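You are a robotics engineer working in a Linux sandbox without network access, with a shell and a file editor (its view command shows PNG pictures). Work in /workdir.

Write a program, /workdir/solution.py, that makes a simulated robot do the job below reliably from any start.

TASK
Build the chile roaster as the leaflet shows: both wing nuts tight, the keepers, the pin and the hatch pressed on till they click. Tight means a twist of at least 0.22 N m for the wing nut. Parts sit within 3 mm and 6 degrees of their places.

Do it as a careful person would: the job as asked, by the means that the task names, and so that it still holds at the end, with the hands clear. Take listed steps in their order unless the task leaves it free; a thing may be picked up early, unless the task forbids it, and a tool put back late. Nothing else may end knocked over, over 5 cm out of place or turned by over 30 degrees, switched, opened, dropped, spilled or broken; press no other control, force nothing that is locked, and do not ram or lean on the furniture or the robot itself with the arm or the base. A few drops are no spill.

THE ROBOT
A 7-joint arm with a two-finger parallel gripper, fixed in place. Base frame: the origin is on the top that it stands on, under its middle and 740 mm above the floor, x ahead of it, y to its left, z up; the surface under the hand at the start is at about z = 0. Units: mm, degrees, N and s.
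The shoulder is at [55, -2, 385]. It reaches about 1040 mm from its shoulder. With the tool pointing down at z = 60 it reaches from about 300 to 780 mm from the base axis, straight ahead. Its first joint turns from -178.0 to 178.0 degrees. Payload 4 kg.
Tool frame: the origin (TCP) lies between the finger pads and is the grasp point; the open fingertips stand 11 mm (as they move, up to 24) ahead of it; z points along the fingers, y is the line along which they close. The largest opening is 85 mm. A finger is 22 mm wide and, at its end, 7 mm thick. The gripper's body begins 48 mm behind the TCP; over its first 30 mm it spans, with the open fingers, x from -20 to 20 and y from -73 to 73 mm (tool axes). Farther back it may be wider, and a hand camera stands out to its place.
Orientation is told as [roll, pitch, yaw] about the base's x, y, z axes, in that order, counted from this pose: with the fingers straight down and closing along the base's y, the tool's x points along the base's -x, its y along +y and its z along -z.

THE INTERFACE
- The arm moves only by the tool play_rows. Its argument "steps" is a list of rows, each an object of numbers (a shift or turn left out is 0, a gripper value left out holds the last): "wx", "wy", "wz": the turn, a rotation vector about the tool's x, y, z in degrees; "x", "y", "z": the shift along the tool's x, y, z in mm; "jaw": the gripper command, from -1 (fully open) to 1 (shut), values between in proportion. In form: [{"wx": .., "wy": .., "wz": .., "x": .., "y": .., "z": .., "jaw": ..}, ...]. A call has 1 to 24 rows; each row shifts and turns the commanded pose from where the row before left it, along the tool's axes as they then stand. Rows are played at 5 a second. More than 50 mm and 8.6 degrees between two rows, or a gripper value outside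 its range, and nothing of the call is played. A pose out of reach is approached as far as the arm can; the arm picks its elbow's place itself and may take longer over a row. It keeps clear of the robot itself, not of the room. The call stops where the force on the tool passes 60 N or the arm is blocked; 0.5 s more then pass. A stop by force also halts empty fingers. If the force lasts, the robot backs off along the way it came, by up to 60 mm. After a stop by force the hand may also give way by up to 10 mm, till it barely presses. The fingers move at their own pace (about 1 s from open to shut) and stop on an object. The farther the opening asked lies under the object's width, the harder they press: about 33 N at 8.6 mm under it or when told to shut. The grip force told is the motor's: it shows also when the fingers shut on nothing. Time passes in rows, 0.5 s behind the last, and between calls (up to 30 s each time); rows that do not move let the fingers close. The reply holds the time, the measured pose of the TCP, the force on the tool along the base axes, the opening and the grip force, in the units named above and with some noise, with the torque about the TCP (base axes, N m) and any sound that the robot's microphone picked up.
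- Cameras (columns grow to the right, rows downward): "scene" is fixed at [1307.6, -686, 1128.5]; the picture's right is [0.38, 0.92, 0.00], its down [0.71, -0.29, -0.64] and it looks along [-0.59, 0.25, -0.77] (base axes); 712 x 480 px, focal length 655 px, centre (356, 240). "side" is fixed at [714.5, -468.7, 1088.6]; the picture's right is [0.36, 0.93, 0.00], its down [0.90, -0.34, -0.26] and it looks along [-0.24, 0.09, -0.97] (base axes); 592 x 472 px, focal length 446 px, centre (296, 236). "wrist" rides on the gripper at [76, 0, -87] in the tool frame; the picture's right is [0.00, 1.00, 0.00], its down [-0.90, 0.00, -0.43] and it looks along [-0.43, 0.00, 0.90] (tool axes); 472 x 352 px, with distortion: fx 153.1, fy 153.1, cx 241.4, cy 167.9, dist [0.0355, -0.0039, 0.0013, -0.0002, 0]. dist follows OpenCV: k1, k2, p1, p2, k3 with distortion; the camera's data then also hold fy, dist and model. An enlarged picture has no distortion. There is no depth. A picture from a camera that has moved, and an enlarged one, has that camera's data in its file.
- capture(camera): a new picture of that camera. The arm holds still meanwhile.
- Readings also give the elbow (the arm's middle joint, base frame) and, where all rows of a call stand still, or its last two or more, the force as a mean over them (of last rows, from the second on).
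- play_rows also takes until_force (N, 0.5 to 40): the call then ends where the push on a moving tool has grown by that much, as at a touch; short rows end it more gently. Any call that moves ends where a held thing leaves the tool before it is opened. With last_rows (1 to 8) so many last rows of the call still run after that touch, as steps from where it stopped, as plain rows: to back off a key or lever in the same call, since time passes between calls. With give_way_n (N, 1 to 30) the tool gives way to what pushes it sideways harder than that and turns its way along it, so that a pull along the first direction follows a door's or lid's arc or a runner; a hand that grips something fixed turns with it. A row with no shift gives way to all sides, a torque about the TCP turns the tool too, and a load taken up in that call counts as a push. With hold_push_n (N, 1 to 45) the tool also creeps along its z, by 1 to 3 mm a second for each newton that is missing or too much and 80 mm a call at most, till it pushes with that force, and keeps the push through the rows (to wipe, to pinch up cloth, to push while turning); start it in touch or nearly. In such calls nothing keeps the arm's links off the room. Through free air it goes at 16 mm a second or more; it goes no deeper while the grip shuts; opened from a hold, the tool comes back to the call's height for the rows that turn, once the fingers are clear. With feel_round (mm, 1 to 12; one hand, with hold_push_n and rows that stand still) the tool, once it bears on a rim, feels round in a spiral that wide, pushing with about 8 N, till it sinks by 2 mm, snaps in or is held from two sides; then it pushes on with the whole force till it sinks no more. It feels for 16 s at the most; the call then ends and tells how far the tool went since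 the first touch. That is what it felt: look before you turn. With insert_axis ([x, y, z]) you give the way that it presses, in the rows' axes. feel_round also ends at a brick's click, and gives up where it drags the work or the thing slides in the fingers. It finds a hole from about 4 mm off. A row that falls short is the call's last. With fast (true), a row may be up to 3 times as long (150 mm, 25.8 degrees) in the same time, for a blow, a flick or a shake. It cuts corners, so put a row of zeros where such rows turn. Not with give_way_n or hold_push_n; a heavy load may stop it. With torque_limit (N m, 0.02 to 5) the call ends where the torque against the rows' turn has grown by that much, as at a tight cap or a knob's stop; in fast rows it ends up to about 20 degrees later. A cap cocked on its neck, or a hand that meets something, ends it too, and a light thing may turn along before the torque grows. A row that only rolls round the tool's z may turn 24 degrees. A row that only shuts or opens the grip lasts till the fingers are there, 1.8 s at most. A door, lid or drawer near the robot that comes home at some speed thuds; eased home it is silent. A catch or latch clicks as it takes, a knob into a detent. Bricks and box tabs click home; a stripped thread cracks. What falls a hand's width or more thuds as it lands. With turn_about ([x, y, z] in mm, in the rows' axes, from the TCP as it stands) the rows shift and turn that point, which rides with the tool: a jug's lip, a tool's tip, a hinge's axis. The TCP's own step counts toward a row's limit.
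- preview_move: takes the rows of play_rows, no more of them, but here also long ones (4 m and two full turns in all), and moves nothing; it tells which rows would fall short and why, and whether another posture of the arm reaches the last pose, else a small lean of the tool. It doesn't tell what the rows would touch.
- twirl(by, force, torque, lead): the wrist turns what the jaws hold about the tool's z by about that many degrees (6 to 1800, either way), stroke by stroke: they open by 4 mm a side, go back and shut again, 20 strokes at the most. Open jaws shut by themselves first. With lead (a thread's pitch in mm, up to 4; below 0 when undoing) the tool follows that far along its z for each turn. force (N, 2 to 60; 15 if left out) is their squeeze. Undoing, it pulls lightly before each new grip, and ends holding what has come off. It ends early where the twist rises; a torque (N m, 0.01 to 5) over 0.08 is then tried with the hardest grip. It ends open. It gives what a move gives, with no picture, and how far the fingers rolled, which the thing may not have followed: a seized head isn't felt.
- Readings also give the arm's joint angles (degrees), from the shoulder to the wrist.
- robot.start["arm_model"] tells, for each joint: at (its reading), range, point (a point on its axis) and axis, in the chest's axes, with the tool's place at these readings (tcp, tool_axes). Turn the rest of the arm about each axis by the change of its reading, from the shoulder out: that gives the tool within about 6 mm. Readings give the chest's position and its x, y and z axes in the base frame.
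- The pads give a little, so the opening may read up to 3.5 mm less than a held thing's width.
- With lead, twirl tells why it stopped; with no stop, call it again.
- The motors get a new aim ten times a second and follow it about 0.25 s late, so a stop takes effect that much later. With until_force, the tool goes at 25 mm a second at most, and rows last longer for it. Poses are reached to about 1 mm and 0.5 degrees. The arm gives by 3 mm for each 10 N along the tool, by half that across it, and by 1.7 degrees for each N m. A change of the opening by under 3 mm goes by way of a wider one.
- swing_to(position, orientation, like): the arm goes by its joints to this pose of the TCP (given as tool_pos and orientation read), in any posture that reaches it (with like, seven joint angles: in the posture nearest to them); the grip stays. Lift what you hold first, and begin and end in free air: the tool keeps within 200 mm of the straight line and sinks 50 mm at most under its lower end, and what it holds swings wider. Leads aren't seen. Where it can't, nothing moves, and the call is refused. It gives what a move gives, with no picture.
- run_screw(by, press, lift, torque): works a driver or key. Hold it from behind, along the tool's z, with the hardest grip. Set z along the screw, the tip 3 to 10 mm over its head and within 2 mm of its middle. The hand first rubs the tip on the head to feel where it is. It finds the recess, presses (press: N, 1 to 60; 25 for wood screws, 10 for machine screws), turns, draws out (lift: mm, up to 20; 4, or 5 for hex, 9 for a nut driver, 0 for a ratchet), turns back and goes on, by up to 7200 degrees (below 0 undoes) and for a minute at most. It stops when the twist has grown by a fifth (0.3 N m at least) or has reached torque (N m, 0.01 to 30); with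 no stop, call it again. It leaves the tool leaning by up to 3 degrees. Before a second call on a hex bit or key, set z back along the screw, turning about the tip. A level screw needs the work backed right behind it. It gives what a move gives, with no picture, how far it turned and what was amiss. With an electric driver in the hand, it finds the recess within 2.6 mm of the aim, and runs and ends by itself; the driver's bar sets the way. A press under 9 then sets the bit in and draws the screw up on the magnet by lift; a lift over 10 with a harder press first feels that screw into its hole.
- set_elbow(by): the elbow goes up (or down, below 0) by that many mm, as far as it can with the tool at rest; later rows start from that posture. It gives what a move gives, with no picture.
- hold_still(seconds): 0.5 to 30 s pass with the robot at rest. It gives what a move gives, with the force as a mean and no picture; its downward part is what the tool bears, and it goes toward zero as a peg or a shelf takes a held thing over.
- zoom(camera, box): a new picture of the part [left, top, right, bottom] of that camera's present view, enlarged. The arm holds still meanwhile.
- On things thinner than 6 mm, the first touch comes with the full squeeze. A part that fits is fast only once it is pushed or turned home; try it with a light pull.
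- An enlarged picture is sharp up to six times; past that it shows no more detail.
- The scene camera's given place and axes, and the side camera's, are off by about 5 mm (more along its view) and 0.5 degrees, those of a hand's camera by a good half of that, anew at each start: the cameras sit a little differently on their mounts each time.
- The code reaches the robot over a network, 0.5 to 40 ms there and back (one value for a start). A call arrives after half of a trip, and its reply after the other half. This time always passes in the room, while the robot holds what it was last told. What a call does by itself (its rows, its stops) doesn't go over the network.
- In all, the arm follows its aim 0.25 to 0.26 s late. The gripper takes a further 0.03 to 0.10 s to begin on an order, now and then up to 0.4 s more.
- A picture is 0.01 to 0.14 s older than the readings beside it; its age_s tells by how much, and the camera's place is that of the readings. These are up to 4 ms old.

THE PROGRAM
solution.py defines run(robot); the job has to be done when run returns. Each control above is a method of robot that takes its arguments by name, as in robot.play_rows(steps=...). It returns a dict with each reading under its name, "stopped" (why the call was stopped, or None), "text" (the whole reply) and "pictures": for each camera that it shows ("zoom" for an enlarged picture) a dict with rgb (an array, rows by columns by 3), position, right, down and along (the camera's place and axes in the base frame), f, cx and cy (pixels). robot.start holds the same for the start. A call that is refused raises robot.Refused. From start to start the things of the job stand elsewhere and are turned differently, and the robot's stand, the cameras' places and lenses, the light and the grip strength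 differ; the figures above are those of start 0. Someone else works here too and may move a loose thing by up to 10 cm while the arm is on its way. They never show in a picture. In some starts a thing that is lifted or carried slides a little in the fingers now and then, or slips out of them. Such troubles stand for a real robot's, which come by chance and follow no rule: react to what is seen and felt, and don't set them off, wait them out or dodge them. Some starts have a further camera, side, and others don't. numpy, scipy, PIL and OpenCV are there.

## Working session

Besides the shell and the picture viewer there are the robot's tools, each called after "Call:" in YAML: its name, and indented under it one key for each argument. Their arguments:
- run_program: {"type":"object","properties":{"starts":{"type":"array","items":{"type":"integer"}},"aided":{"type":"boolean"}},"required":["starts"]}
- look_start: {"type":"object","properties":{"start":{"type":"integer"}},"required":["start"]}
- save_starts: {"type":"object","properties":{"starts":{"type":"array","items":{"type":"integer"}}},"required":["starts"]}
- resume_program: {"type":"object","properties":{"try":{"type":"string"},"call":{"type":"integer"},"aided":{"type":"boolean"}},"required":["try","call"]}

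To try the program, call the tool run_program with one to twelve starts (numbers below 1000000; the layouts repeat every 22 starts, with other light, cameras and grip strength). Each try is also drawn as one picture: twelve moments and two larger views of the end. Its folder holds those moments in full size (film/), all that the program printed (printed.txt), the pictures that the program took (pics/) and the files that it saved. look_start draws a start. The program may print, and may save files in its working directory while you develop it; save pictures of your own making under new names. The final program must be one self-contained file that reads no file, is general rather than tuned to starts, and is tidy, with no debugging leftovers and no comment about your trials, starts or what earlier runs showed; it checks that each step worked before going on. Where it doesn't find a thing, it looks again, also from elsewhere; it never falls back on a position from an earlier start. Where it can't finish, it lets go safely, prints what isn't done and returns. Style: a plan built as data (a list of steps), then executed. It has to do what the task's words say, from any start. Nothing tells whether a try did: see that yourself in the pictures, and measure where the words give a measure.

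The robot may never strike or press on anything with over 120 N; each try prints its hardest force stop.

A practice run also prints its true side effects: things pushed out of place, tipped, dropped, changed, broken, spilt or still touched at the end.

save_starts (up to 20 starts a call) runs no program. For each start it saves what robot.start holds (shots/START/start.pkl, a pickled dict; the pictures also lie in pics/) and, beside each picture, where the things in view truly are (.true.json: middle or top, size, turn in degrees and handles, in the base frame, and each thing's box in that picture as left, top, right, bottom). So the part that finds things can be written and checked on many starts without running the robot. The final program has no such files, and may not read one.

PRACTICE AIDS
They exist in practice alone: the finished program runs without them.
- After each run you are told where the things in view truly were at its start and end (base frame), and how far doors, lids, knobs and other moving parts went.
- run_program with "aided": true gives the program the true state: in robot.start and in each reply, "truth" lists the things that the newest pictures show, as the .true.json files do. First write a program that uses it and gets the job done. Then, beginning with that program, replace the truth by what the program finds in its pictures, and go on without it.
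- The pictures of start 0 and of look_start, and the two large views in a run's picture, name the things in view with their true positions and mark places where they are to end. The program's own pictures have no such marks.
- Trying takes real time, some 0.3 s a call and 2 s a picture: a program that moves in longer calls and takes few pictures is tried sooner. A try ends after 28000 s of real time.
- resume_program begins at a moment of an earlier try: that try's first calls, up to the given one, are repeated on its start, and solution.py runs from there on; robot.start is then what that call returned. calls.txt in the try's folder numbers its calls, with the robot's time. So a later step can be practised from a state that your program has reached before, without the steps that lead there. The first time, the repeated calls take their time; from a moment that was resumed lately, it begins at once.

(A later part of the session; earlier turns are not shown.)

View /workdir/runs/048_start20/film.png

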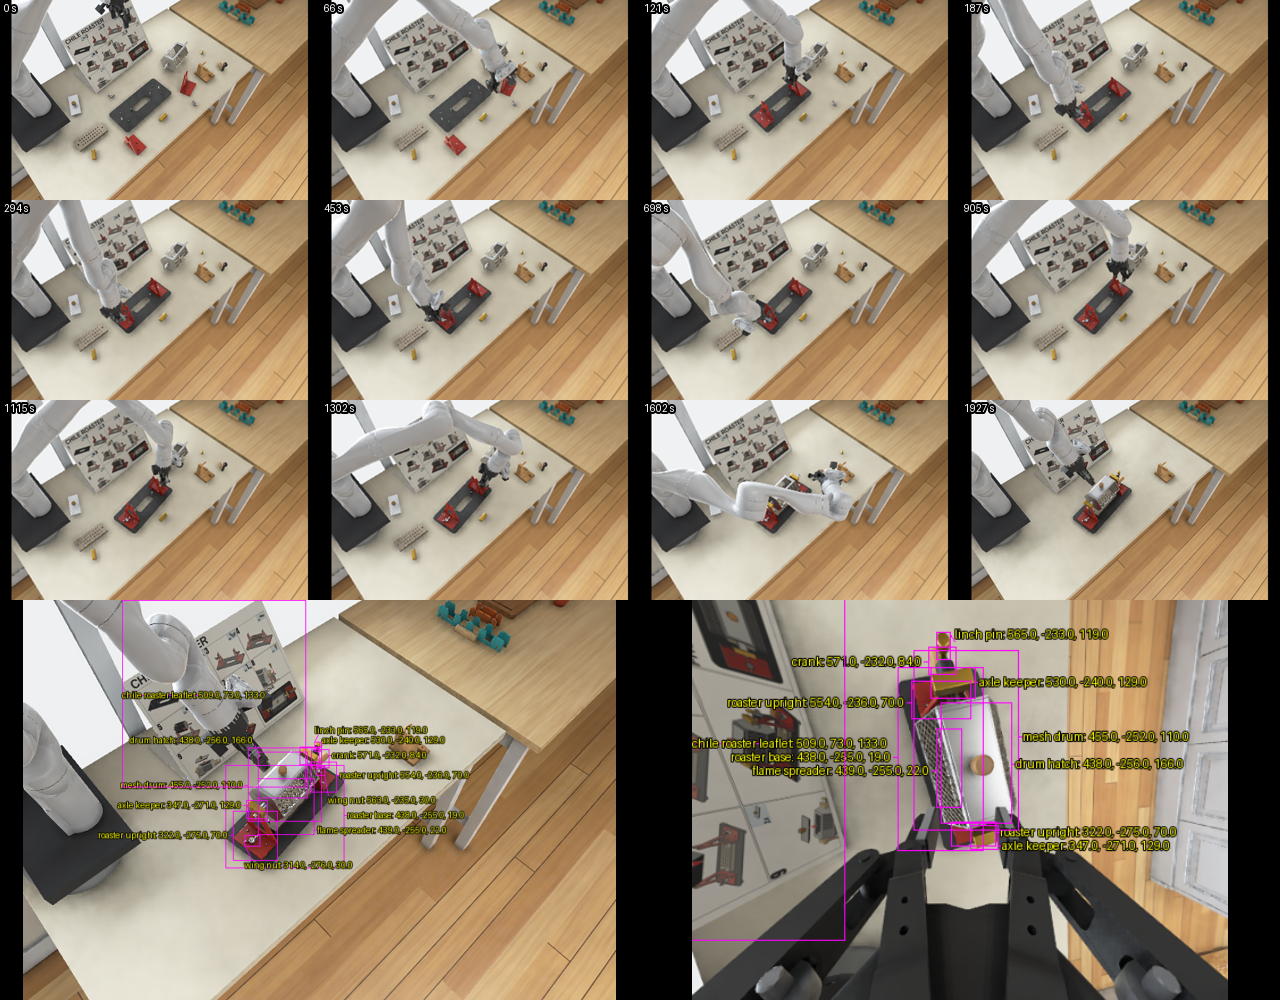

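View /workdir/runs/048_start198/film.png

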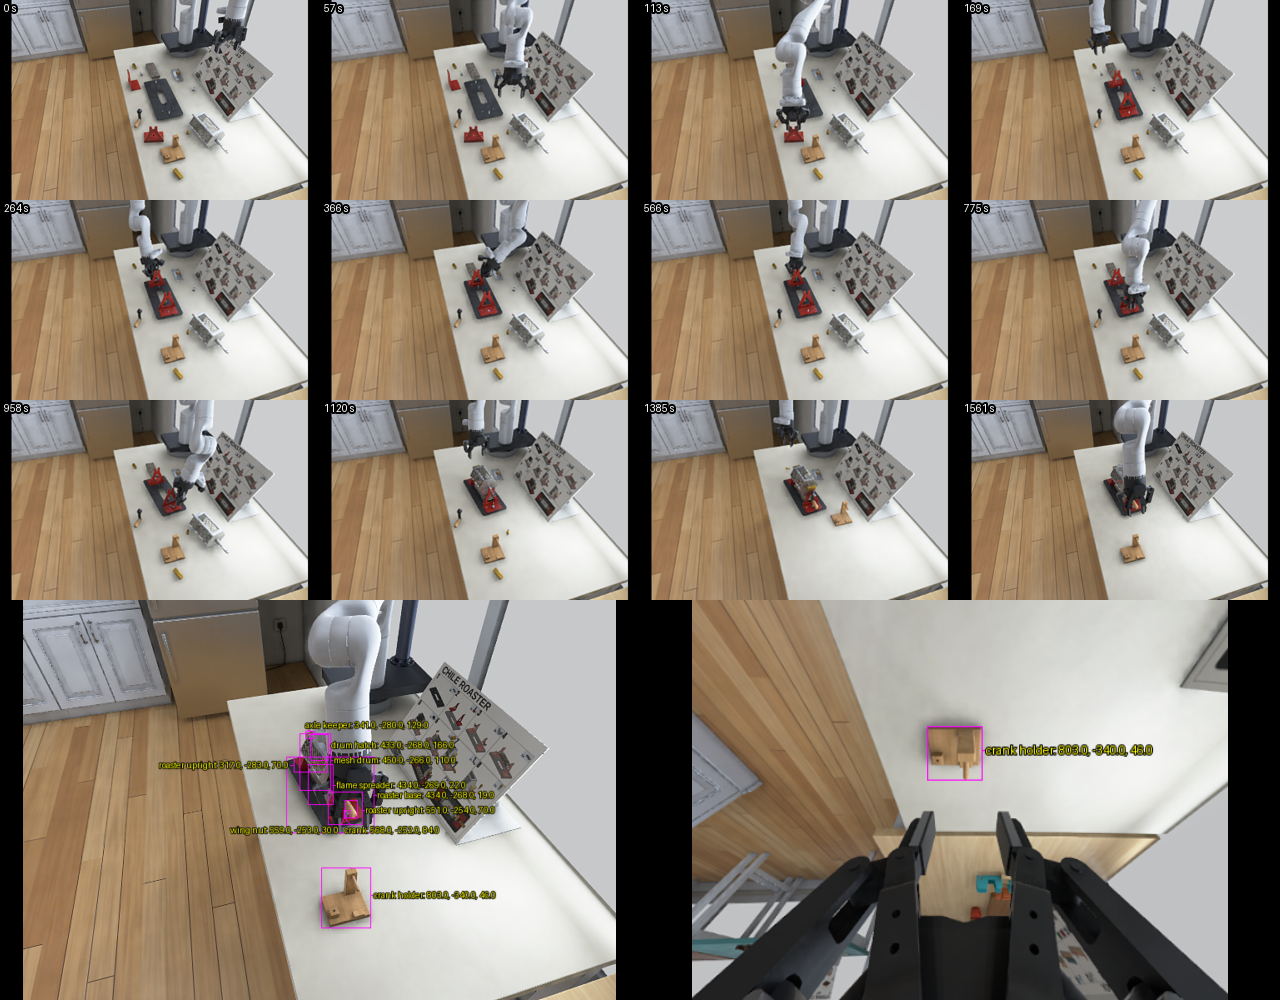

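Call:
run_program:
  starts: [42,64,86,43,65,220,221,230,231,237]

```text
start 42: the program ran to its end; ended at 1669 s after 1056 calls; force stops 0; side effects: roaster crank is still touched; picture: runs/059_start42/film.png
truly, at the start (base frame, mm): roaster base middle [432.0, -246.0, 19.0], turned -177.0 degrees; roaster upright middle [677.0, -339.0, 56.0], turned -70.0 degrees; roaster upright middle [273.0, -388.0, 56.0], turned 3.0 degrees; flame spreader middle [149.0, -222.0, 8.0], turned -1.0 degrees; mesh drum middle [768.0, -157.0, 46.0], turned 13.0 degrees; crank middle [910.0, -371.0, 35.0], turned 60.0 degrees; wing nut middle [626.0, -429.0, 11.0], turned 76.0 degrees; axle keeper middle [459.0, -376.0, 9.0], turned 95.0 degrees; wing nut middle [351.0, -107.0, 11.0], turned 142.0 degrees; axle keeper middle [110.0, -301.0, 9.0], turned 155.0 degrees; drum hatch middle [186.0, -22.0, 15.0], turned -113.0 degrees; linch pin middle [925.0, -219.0, 7.0], turned 128.0 degrees
truly, at the end (base frame, mm): roaster base middle [427.0, -237.0, 19.0], turned -177.0 degrees; roaster upright middle [310.0, -244.0, 70.0], turned -176.0 degrees; roaster upright middle [545.0, -229.0, 70.0], turned 4.0 degrees; flame spreader middle [426.0, -236.0, 22.0], turned 3.0 degrees; mesh drum middle [444.0, -235.0, 110.0], turned 3.0 degrees; crank middle [452.0, -170.0, 467.0], turned 3.0 degrees; wing nut middle [301.0, -244.0, 30.0], turned 152.0 degrees; axle keeper middle [335.0, -242.0, 129.0], turned -177.0 degrees; wing nut middle [553.0, -229.0, 30.0], turned 156.0 degrees; axle keeper middle [520.0, -230.0, 129.0], turned -177.0 degrees; drum hatch middle [186.0, -22.0, 15.0], turned -113.0 degrees; linch pin middle [925.0, -219.0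, 7.0], turned 128.0 degrees; chile roaster leaflet middle [509.0, 73.0, 133.0], turned 4.0 degrees
The left wing nut took a twist of 0.35 N m.
The right wing nut took a twist of 0.35 N m.
crank: the crank isn't where it was
crank: the crank has slid too far in the fingers
crank: there is no free way for the arm
crank: there is no free way for the arm
crank: there is no free way for the arm
crank: there is no free way for the arm
crank: there is no free way for the arm
crank: there is no free way for the arm
Not done: crank, setting the crank true, linch pin, hatch, making sure of the clicks, turning the hatch uppermost, making sure of the clicks once more, leaving the holder where it stood

start 64: the program ran to its end; ended at 1939 s after 1324 calls; force stops 0; side effects: none; picture: runs/059_start64/film.png
truly, at the start (base frame, mm): roaster base middle [432.0, -246.0, 19.0], turned -177.0 degrees; roaster upright middle [677.0, -339.0, 56.0], turned -70.0 degrees; roaster upright middle [273.0, -388.0, 56.0], turned 3.0 degrees; flame spreader middle [149.0, -222.0, 8.0], turned -1.0 degrees; mesh drum middle [768.0, -157.0, 46.0], turned 13.0 degrees; crank middle [910.0, -371.0, 35.0], turned 60.0 degrees; wing nut middle [626.0, -429.0, 11.0], turned 76.0 degrees; axle keeper middle [459.0, -376.0, 9.0], turned 95.0 degrees; wing nut middle [351.0, -107.0, 11.0], turned 142.0 degrees; axle keeper middle [110.0, -301.0, 9.0], turned 155.0 degrees; drum hatch middle [186.0, -22.0, 15.0], turned -113.0 degrees; linch pin middle [925.0, -219.0, 7.0], turned 128.0 degrees; chile roaster leaflet middle [509.0, 73.0, 133.0], turned 4.0 degrees
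truly, at the end (base frame, mm): roaster base middle [428.0, -242.0, 19.0], turned -174.0 degrees; roaster upright middle [311.0, -254.0, 70.0], turned -174.0 degrees; roaster upright middle [545.0, -230.0, 70.0], turned 6.0 degrees; flame spreader middle [428.0, -243.0, 22.0], turned 6.0 degrees; mesh drum middle [445.0, -240.0, 110.0], turned 6.0 degrees; crank middle [563.0, -228.0, 84.0], turned 5.0 degrees; wing nut middle [302.0, -255.0, 30.0], turned 156.0 degrees; axle keeper middle [335.0, -252.0, 129.0], turned -174.0 degrees; wing nut middle [553.0, -230.0, 30.0], turned 154.0 degrees; axle keeper middle [520.0, -233.0, 129.0], turned -174.0 degrees; drum hatch middle [428.0, -243.0, 166.0], turned 7.0 degrees; linch pin middle [556.0, -228.0, 120.0], turned 80.0 degrees; chile roaster leaflet middle [509.0, 73.0, 133.0], turned 4.0 degrees
The left wing nut took a twist of 0.35 N m.
The right wing nut took a twist of 0.37 N m.
crank: the crank isn't where it was
linch pin: no grip leads the pin to its place
linch pin: no grip leads the pin to its place
The roaster is built.

start 86: the program ran to its end; ended at 2106 s after 1385 calls; force stops 0; side effects: none; picture: runs/059_start86/film.png
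truly, at the start (base frame, mm): roaster base middle [432.0, -246.0, 19.0], turned -177.0 degrees; roaster upright middle [677.0, -339.0, 56.0], turned -70.0 degrees; roaster upright middle [273.0, -388.0, 56.0], turned 3.0 degrees; flame spreader middle [149.0, -222.0, 8.0], turned -1.0 degrees; mesh drum middle [768.0, -157.0, 46.0], turned 13.0 degrees; crank middle [910.0, -371.0, 35.0], turned 60.0 degrees; wing nut middle [626.0, -429.0, 11.0], turned 76.0 degrees; axle keeper middle [459.0, -376.0, 9.0], turned 95.0 degrees; wing nut middle [351.0, -107.0, 11.0], turned 142.0 degrees; axle keeper middle [110.0, -301.0, 9.0], turned 155.0 degrees; drum hatch middle [186.0, -22.0, 15.0], turned -113.0 degrees; linch pin middle [925.0, -219.0, 7.0], turned 128.0 degrees
truly, at the end (base frame, mm): roaster base middle [428.0, -248.0, 19.0], turned -169.0 degrees; roaster upright middle [312.0, -271.0, 70.0], turned -169.0 degrees; roaster upright middle [544.0, -225.0, 70.0], turned 11.0 degrees; flame spreader middle [428.0, -247.0, 22.0], turned 11.0 degrees; mesh drum middle [445.0, -244.0, 110.0], turned 11.0 degrees; crank middle [564.0, -221.0, 84.0], turned 12.0 degrees; wing nut middle [304.0, -272.0, 30.0], turned 163.0 degrees; axle keeper middle [519.0, -230.0, 129.0], turned -169.0 degrees; wing nut middle [552.0, -223.0, 30.0], turned 160.0 degrees; axle keeper middle [337.0, -266.0, 129.0], turned 11.0 degrees; drum hatch middle [428.0, -248.0, 166.0], turned 11.0 degrees; linch pin middle [555.0, -222.0, 119.0], turned -167.0 degrees; chile roaster leaflet middle [509.0, 73.0, 133.0], turned 4.0 degrees; crank holder middle [805.0, -340.0, 46.0], turned 0.0 degrees
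The left wing nut took a twist of 0.36 N m.
The right wing nut took a twist of 0.40 N m.
crank: the crank isn't where it was
linch pin: no grip leads the pin to its place
linch pin: no grip leads the pin to its place
The roaster is built.

start 43: the program ran to its end; ended at 1563 s after 1046 calls; force stops 0; side effects: none; picture: runs/059_start43/film.png
truly, at the start (base frame, mm): roaster base middle [534.0, -83.0, 19.0], turned 136.0 degrees; roaster upright middle [481.0, 181.0, 56.0], turned 23.0 degrees; roaster upright middle [640.0, -433.0, 56.0], turned -46.0 degrees; flame spreader middle [775.0, -278.0, 8.0], turned -161.0 degrees; mesh drum middle [210.0, 90.0, 46.0], turned 137.0 degrees; crank middle [274.0, 343.0, 35.0], turned 75.0 degrees; wing nut middle [728.0, -29.0, 11.0], turned -92.0 degrees; axle keeper middle [377.0, 189.0, 9.0], turned 47.0 degrees; wing nut middle [325.0, -19.0, 11.0], turned 170.0 degrees; axle keeper middle [743.0, -168.0, 9.0], turned 59.0 degrees; drum hatch middle [459.0, -208.0, 15.0], turned -11.0 degrees; linch pin middle [328.0, 177.0, 19.0], turned -117.0 degrees; crank holder middle [264.0, 261.0, 46.0], turned 122.0 degrees
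truly, at the end (base frame, mm): roaster base middle [587.0, -35.0, 19.0], turned 126.0 degrees; roaster upright middle [518.0, 61.0, 70.0], turned 126.0 degrees; roaster upright middle [657.0, -130.0, 70.0], turned -54.0 degrees; flame spreader middle [587.0, -35.0, 22.0], turned 126.0 degrees; mesh drum middle [577.0, -20.0, 110.0], turned 126.0 degrees; crank middle [508.0, 74.0, 84.0], turned 126.0 degrees; wing nut middle [661.0, -137.0, 30.0], turned -87.0 degrees; axle keeper middle [642.0, -110.0, 129.0], turned -54.0 degrees; wing nut middle [514.0, 67.0, 30.0], turned 96.0 degrees; axle keeper middle [533.0, 40.0, 129.0], turned 126.0 degrees; drum hatch middle [588.0, -34.0, 166.0], turned 126.0 degrees; linch pin middle [511.0, 70.0, 119.0], turned -165.0 degrees; chile roaster leaflet middle [312.0, -314.0, 133.0], turned 133.0 degrees
left wing nut: the fingers missed the nut
The left wing nut took a twist of 0.37 N m.
BUG Refused('row 1 steps farther than a row can; nothing moved')
tightening the right wing nut: row 1 steps farther than a row can; nothing moved
The right wing nut took a twist of 0.36 N m.
The roaster is built.

start 65: the program ran to its end; ended at 1442 s after 980 calls; force stops 0; side effects: none; picture: runs/059_start65/film.png
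truly, at the start (base frame, mm): roaster base middle [534.0, -82.0, 19.0], turned 136.0 degrees; roaster upright middle [481.0, 181.0, 56.0], turned 23.0 degrees; roaster upright middle [640.0, -433.0, 56.0], turned -46.0 degrees; flame spreader middle [775.0, -278.0, 8.0], turned -161.0 degrees; mesh drum middle [210.0, 90.0, 46.0], turned 137.0 degrees; crank middle [274.0, 343.0, 35.0], turned 75.0 degrees; wing nut middle [728.0, -29.0, 11.0], turned -92.0 degrees; axle keeper middle [377.0, 189.0, 9.0], turned 47.0 degrees; wing nut middle [325.0, -19.0, 11.0], turned 170.0 degrees; axle keeper middle [743.0, -168.0, 9.0], turned 59.0 degrees; drum hatch middle [459.0, -208.0, 15.0], turned -11.0 degrees; linch pin middle [328.0, 177.0, 19.0], turned -117.0 degrees; crank holder middle [264.0, 261.0, 46.0], turned 122.0 degrees
truly, at the end (base frame, mm): roaster base middle [530.0, -66.0, 19.0], turned 142.0 degrees; roaster upright middle [622.0, -139.0, 70.0], turned -38.0 degrees; roaster upright middle [437.0, 7.0, 70.0], turned 142.0 degrees; flame spreader middle [530.0, -66.0, 22.0], turned 142.0 degrees; mesh drum middle [516.0, -56.0, 110.0], turned 142.0 degrees; crank middle [424.0, 17.0, 84.0], turned 141.0 degrees; wing nut middle [628.0, -144.0, 30.0], turned -66.0 degrees; axle keeper middle [457.0, -9.0, 129.0], turned -38.0 degrees; wing nut middle [431.0, 12.0, 30.0], turned 111.0 degrees; axle keeper middle [602.0, -123.0, 129.0], turned -38.0 degrees; drum hatch middle [530.0, -67.0, 166.0], turned -38.0 degrees; linch pin middle [428.0, 13.0, 119.0], turned -115.0 degrees; chile roaster leaflet middle [312.0, -314.0, 133.0], turned 133.0 degrees
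left wing nut: the fingers missed the nut
The left wing nut took a twist of 0.35 N m.
The right wing nut took a twist of 0.37 N m.
The roaster is built.

start 220: the program ran to its end; ended at 1564 s after 1045 calls; force stops 0; side effects: none; picture: runs/059_start220/film.png
truly, at the start (base frame, mm): roaster base middle [460.0, -285.0, 19.0], turned 0.0 degrees; roaster upright middle [697.0, -395.0, 56.0], turned 167.0 degrees; roaster upright middle [304.0, -410.0, 56.0], turned 93.0 degrees; flame spreader middle [198.0, -271.0, 8.0], turned 1.0 degrees; mesh drum middle [770.0, -159.0, 46.0], turned 13.0 degrees; crank middle [593.0, -447.0, 35.0], turned -37.0 degrees; wing nut middle [445.0, -89.0, 11.0], turned 143.0 degrees; axle keeper middle [897.0, -348.0, 9.0], turned -70.0 degrees; wing nut middle [219.0, -348.0, 11.0], turned -169.0 degrees; axle keeper middle [120.0, -374.0, 9.0], turned -82.0 degrees; drum hatch middle [284.0, -131.0, 15.0], turned -4.0 degrees; linch pin middle [721.0, -237.0, 19.0], turned -150.0 degrees; chile roaster leaflet middle [504.0, 69.0, 133.0], turned 2.0 degrees
truly, at the end (base frame, mm): roaster base middle [438.0, -294.0, 19.0], turned -2.0 degrees; roaster upright middle [555.0, -297.0, 70.0], turned -2.0 degrees; roaster upright middle [320.0, -291.0, 70.0], turned 179.0 degrees; flame spreader middle [438.0, -294.0, 22.0], turned 179.0 degrees; mesh drum middle [455.0, -294.0, 110.0], turned -1.0 degrees; crank middle [573.0, -297.0, 84.0], turned -1.0 degrees; wing nut middle [312.0, -290.0, 30.0], turned -32.0 degrees; axle keeper middle [530.0, -296.0, 129.0], turned 178.0 degrees; wing nut middle [564.0, -297.0, 30.0], turned -36.0 degrees; axle keeper middle [345.0, -291.0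, 129.0], turned -2.0 degrees; drum hatch middle [437.0, -293.0, 166.0], turned 179.0 degrees; linch pin middle [566.0, -296.0, 120.0], turned 71.0 degrees; crank holder middle [805.0, -339.0, 46.0], turned 0.0 degrees
The left wing nut took a twist of 0.38 N m.
The right wing nut took a twist of 0.40 N m.
right keeper: no grip leads the keeper to its place
right keeper: no grip leads the keeper to its place
The roaster is built.

start 221: the program ran to its end; ended at 1655 s after 1140 calls; force stops 0; side effects: none; picture: runs/059_start221/film.png
truly, at the start (base frame, mm): roaster base middle [484.0, 278.0, 19.0], turned 10.0 degrees; roaster upright middle [-22.0, 427.0, 56.0], turned -172.0 degrees; roaster upright middle [452.0, 464.0, 56.0], turned -27.0 degrees; flame spreader middle [771.0, 443.0, 8.0], turned 147.0 degrees; mesh drum middle [145.0, 292.0, 46.0], turned -178.0 degrees; crank middle [293.0, 458.0, 35.0], turned -115.0 degrees; wing nut middle [402.0, 558.0, 11.0], turned 78.0 degrees; axle keeper middle [363.0, 493.0, 9.0], turned 133.0 degrees; wing nut middle [174.0, 416.0, 11.0], turned -49.0 degrees; axle keeper middle [571.0, 449.0, 9.0], turned -44.0 degrees; drum hatch middle [725.0, 265.0, 15.0], turned 115.0 degrees; linch pin middle [335.0, 517.0, 19.0], turned 116.0 degrees; crank holder middle [95.0, 440.0, 46.0], turned 180.0 degrees
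truly, at the end (base frame, mm): roaster base middle [482.0, 271.0, 19.0], turned 12.0 degrees; roaster upright middle [366.0, 248.0, 70.0], turned -168.0 degrees; roaster upright middle [597.0, 295.0, 70.0], turned 12.0 degrees; flame spreader middle [482.0, 271.0, 22.0], turned 12.0 degrees; mesh drum middle [465.0, 268.0, 110.0], turned -168.0 degrees; crank middle [350.0, 243.0, 84.0], turned -168.0 degrees; wing nut middle [605.0, 296.0, 30.0], turned -15.0 degrees; axle keeper middle [572.0, 290.0, 129.0], turned -169.0 degrees; wing nut middle [358.0, 246.0, 30.0], turned 166.0 degrees; axle keeper middle [391.0, 253.0, 129.0], turned -168.0 degrees; drum hatch middle [482.0, 271.0, 166.0], turned 12.0 degrees; linch pin middle [356.0, 245.0, 119.0], turned 3.0 degrees; chile roaster leaflet middle [453.0, 34.0, 133.0], turned 176.0 degrees
The left wing nut took a twist of 0.35 N m.
The right wing nut took a twist of 0.31 N m.
flame spreader: no grip leads the spreader to its place
flame spreader: a move was stopped (stopped in row 5: the held thing left the tool; the commanded pose is now the measured one)
left keeper: a move was stopped (stopped in row 5: the held thing left the tool; the commanded pose is now the measured one)
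left keeper: the keeper lies on another face
The roaster is built.

start 230: the program ran to its end; ended at 1339 s after 892 calls; force stops 0; side effects: none; picture: runs/059_start230/film.png
truly, at the start (base frame, mm): roaster base middle [405.0, 349.0, 19.0], turned -177.0 degrees; roaster upright middle [157.0, 501.0, 56.0], turned -57.0 degrees; roaster upright middle [706.0, 450.0, 56.0], turned 114.0 degrees; flame spreader middle [703.0, 336.0, 8.0], turned -171.0 degrees; mesh drum middle [67.0, 279.0, 46.0], turned 176.0 degrees; crank middle [-72.0, 394.0, 35.0], turned -110.0 degrees; wing nut middle [193.0, 420.0, 11.0], turned -160.0 degrees; axle keeper middle [293.0, 470.0, 9.0], turned -66.0 degrees; wing nut middle [384.0, 235.0, 11.0], turned -140.0 degrees; axle keeper middle [436.0, 187.0, 9.0], turned 73.0 degrees; drum hatch middle [718.0, 214.0, 15.0], turned 146.0 degrees; linch pin middle [101.0, 417.0, 19.0], turned 175.0 degrees; chile roaster leaflet middle [361.0, 53.0, 133.0], turned 179.0 degrees
truly, at the end (base frame, mm): roaster base middle [382.0, 346.0, 19.0], turned -178.0 degrees; roaster upright middle [499.0, 351.0, 70.0], turned 2.0 degrees; roaster upright middle [264.0, 342.0, 70.0], turned -178.0 degrees; flame spreader middle [382.0, 347.0, 22.0], turned -178.0 degrees; mesh drum middle [364.0, 346.0, 110.0], turned -177.0 degrees; crank middle [245.0, 339.0, 84.0], turned -177.0 degrees; wing nut middle [256.0, 342.0, 30.0], turned -30.0 degrees; axle keeper middle [474.0, 350.0, 129.0], turned -178.0 degrees; wing nut middle [508.0, 351.0, 30.0], turned 155.0 degrees; axle keeper middle [289.0, 343.0, 129.0], turned -178.0 degrees; drum hatch middle [381.0, 347.0, 166.0], turned -177.0 degrees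; linch pin middle [252.0, 341.0, 119.0], turned -20.0 degrees; chile roaster leaflet middle [361.0, 53.0, 133.0], turned 179.0 degrees; crank holder middle [45.0, 440.0, 46.0], turned 180.0 degrees
The left wing nut took a twist of 0.37 N m.
The right wing nut took a twist of 0.45 N m.
The roaster is built.

start 231: the program ran to its end; ended at 1623 s after 1059 calls; force stops 0; side effects: none; picture: runs/059_start231/film.png
truly, at the start (base frame, mm): roaster base middle [386.0, 365.0, 19.0], turned 178.0 degrees; roaster upright middle [167.0, 344.0, 56.0], turned -27.0 degrees; roaster upright middle [757.0, 352.0, 56.0], turned -76.0 degrees; flame spreader middle [611.0, 226.0, 8.0], turned -16.0 degrees; mesh drum middle [252.0, 199.0, 46.0], turned 5.0 degrees; crank middle [52.0, 507.0, 10.0], turned -86.0 degrees; wing nut middle [54.0, 490.0, 11.0], turned -157.0 degrees; axle keeper middle [147.0, 489.0, 9.0], turned 106.0 degrees; wing nut middle [590.0, 441.0, 11.0], turned 94.0 degrees; axle keeper middle [415.0, 226.0, 9.0], turned -28.0 degrees; drum hatch middle [742.0, 183.0, 15.0], turned 97.0 degrees; linch pin middle [-55.0, 358.0, 19.0], turned 142.0 degrees; chile roaster leaflet middle [424.0, 15.0, 133.0], turned -179.0 degrees
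truly, at the end (base frame, mm): roaster base middle [381.0, 376.0, 19.0], turned -180.0 degrees; roaster upright middle [499.0, 378.0, 70.0], turned 1.0 degrees; roaster upright middle [263.0, 375.0, 70.0], turned -179.0 degrees; flame spreader middle [381.0, 377.0, 22.0], turned 0.0 degrees; mesh drum middle [364.0, 376.0, 110.0], turned -179.0 degrees; crank middle [247.0, 373.0, 84.0], turned -179.0 degrees; wing nut middle [255.0, 375.0, 30.0], turned -26.0 degrees; axle keeper middle [474.0, 377.0, 129.0], turned 0.0 degrees; wing nut middle [507.0, 377.0, 30.0], turned -27.0 degrees; axle keeper middle [288.0, 375.0, 129.0], turned -179.0 degrees; drum hatch middle [381.0, 379.0, 165.0], turned -178.0 degrees; linch pin middle [253.0, 375.0, 119.0], turned -20.0 degrees; crank holder middle [45.0, 390.0, 46.0], turned 180.0 degrees; chile roaster leaflet middle [424.0, 15.0, 133.0], turned -179.0 degrees
The left wing nut took a twist of 0.34 N m.
The right wing nut took a twist of 0.34 N m.
drum: the fingers missed the drum
The roaster is built.

start 237: the program ran to its end; ended at 1573 s after 1081 calls; force stops 0; side effects: none; picture: runs/059_start237/film.png
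truly, at the start (base frame, mm): roaster base middle [499.0, 314.0, 19.0], turned -179.0 degrees; roaster upright middle [306.0, 503.0, 56.0], turned -83.0 degrees; roaster upright middle [579.0, 466.0, 56.0], turned 10.0 degrees; flame spreader middle [807.0, 430.0, 8.0], turned 38.0 degrees; mesh drum middle [123.0, 267.0, 46.0], turned 176.0 degrees; crank middle [-4.0, 458.0, 10.0], turned -111.0 degrees; wing nut middle [195.0, 570.0, 11.0], turned -6.0 degrees; axle keeper middle [98.0, 555.0, 9.0], turned 154.0 degrees; wing nut middle [501.0, 547.0, 11.0], turned -71.0 degrees; axle keeper middle [454.0, 524.0, 9.0], turned 157.0 degrees; drum hatch middle [764.0, 236.0, 15.0], turned -92.0 degrees; linch pin middle [124.0, 359.0, 19.0], turned -139.0 degrees; chile roaster leaflet middle [391.0, 43.0, 133.0], turned 172.0 degrees
truly, at the end (base frame, mm): roaster base middle [502.0, 327.0, 19.0], turned -174.0 degrees; roaster upright middle [384.0, 315.0, 70.0], turned -174.0 degrees; roaster upright middle [619.0, 339.0, 70.0], turned 6.0 degrees; flame spreader middle [502.0, 328.0, 22.0], turned 6.0 degrees; mesh drum middle [485.0, 325.0, 110.0], turned -174.0 degrees; crank middle [367.0, 313.0, 84.0], turned -174.0 degrees; wing nut middle [627.0, 340.0, 30.0], turned -23.0 degrees; axle keeper middle [409.0, 318.0, 129.0], turned 6.0 degrees; wing nut middle [376.0, 314.0, 30.0], turned -21.0 degrees; axle keeper middle [594.0, 337.0, 129.0], turned -174.0 degrees; drum hatch middle [502.0, 328.0, 166.0], turned 6.0 degrees; linch pin middle [374.0, 314.0, 119.0], turned -128.0 degrees; chile roaster leaflet middle [391.0, 43.0, 133.0], turned 172.0 degrees
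tightening the left wing nut: there is no room to turn the nut
tightening the left wing nut: there is no room to turn the nut
The left wing nut took a twist of 0.33 N m.
The right wing nut took a twist of 0.32 N m.
The roaster is built.
```

```bash
cd /workdir && ls && ls runs | tail -15 && wc -l src/*.py && cat dev/lg.sh && cat runs/059_start42/printed.txt | tail -40
```

```text
dev
pics
runs
shots
solution.py
src
start0
054_start200
055_start200
056_start200
057_start200
058_start200
059_start220
059_start221
059_start230
059_start231
059_start237
059_start42
059_start43
059_start64
059_start65
059_start86
   240 src/a_geometry.py
   158 src/b_models.py
   182 src/c_vision.py
   164 src/d_arm.py
   232 src/e_cell.py
   267 src/f_grips.py
   220 src/f_search.py
   219 src/g_eyes.py
   166 src/g_survey.py
   463 src/h_skills.py
   221 src/i_nut.py
   129 src/j_plan.py
  2661 total
#!/bin/bash
# lg.sh run from to [pattern]
awk -v a=$2 -v b=$3 '$1>=a && $1<=b' runs/$1/log.txt | grep -v " build \| align \| calibrate \| hover " | grep -v "d \[-\?0 -\?0 -\?0\] r" | sed 's/the force on the tool changed b.*/F/; s/stopped in row//; s/; the commanded.*//' | grep "${4:-.}" | cut -c1-140
The left wing nut took a twist of 0.35 N m.
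The right wing nut took a twist of 0.35 N m.
crank: the crank isn't where it was
crank: the crank has slid too far in the fingers
crank: there is no free way for the arm
crank: there is no free way for the arm
crank: there is no free way for the arm
crank: there is no free way for the arm
crank: there is no free way for the arm
crank: there is no free way for the arm
Not done: crank, setting the crank true, linch pin, hatch, making sure of the clicks, turning the hatch uppermost, making sure of the clicks once more, leaving the holder where it stood
```

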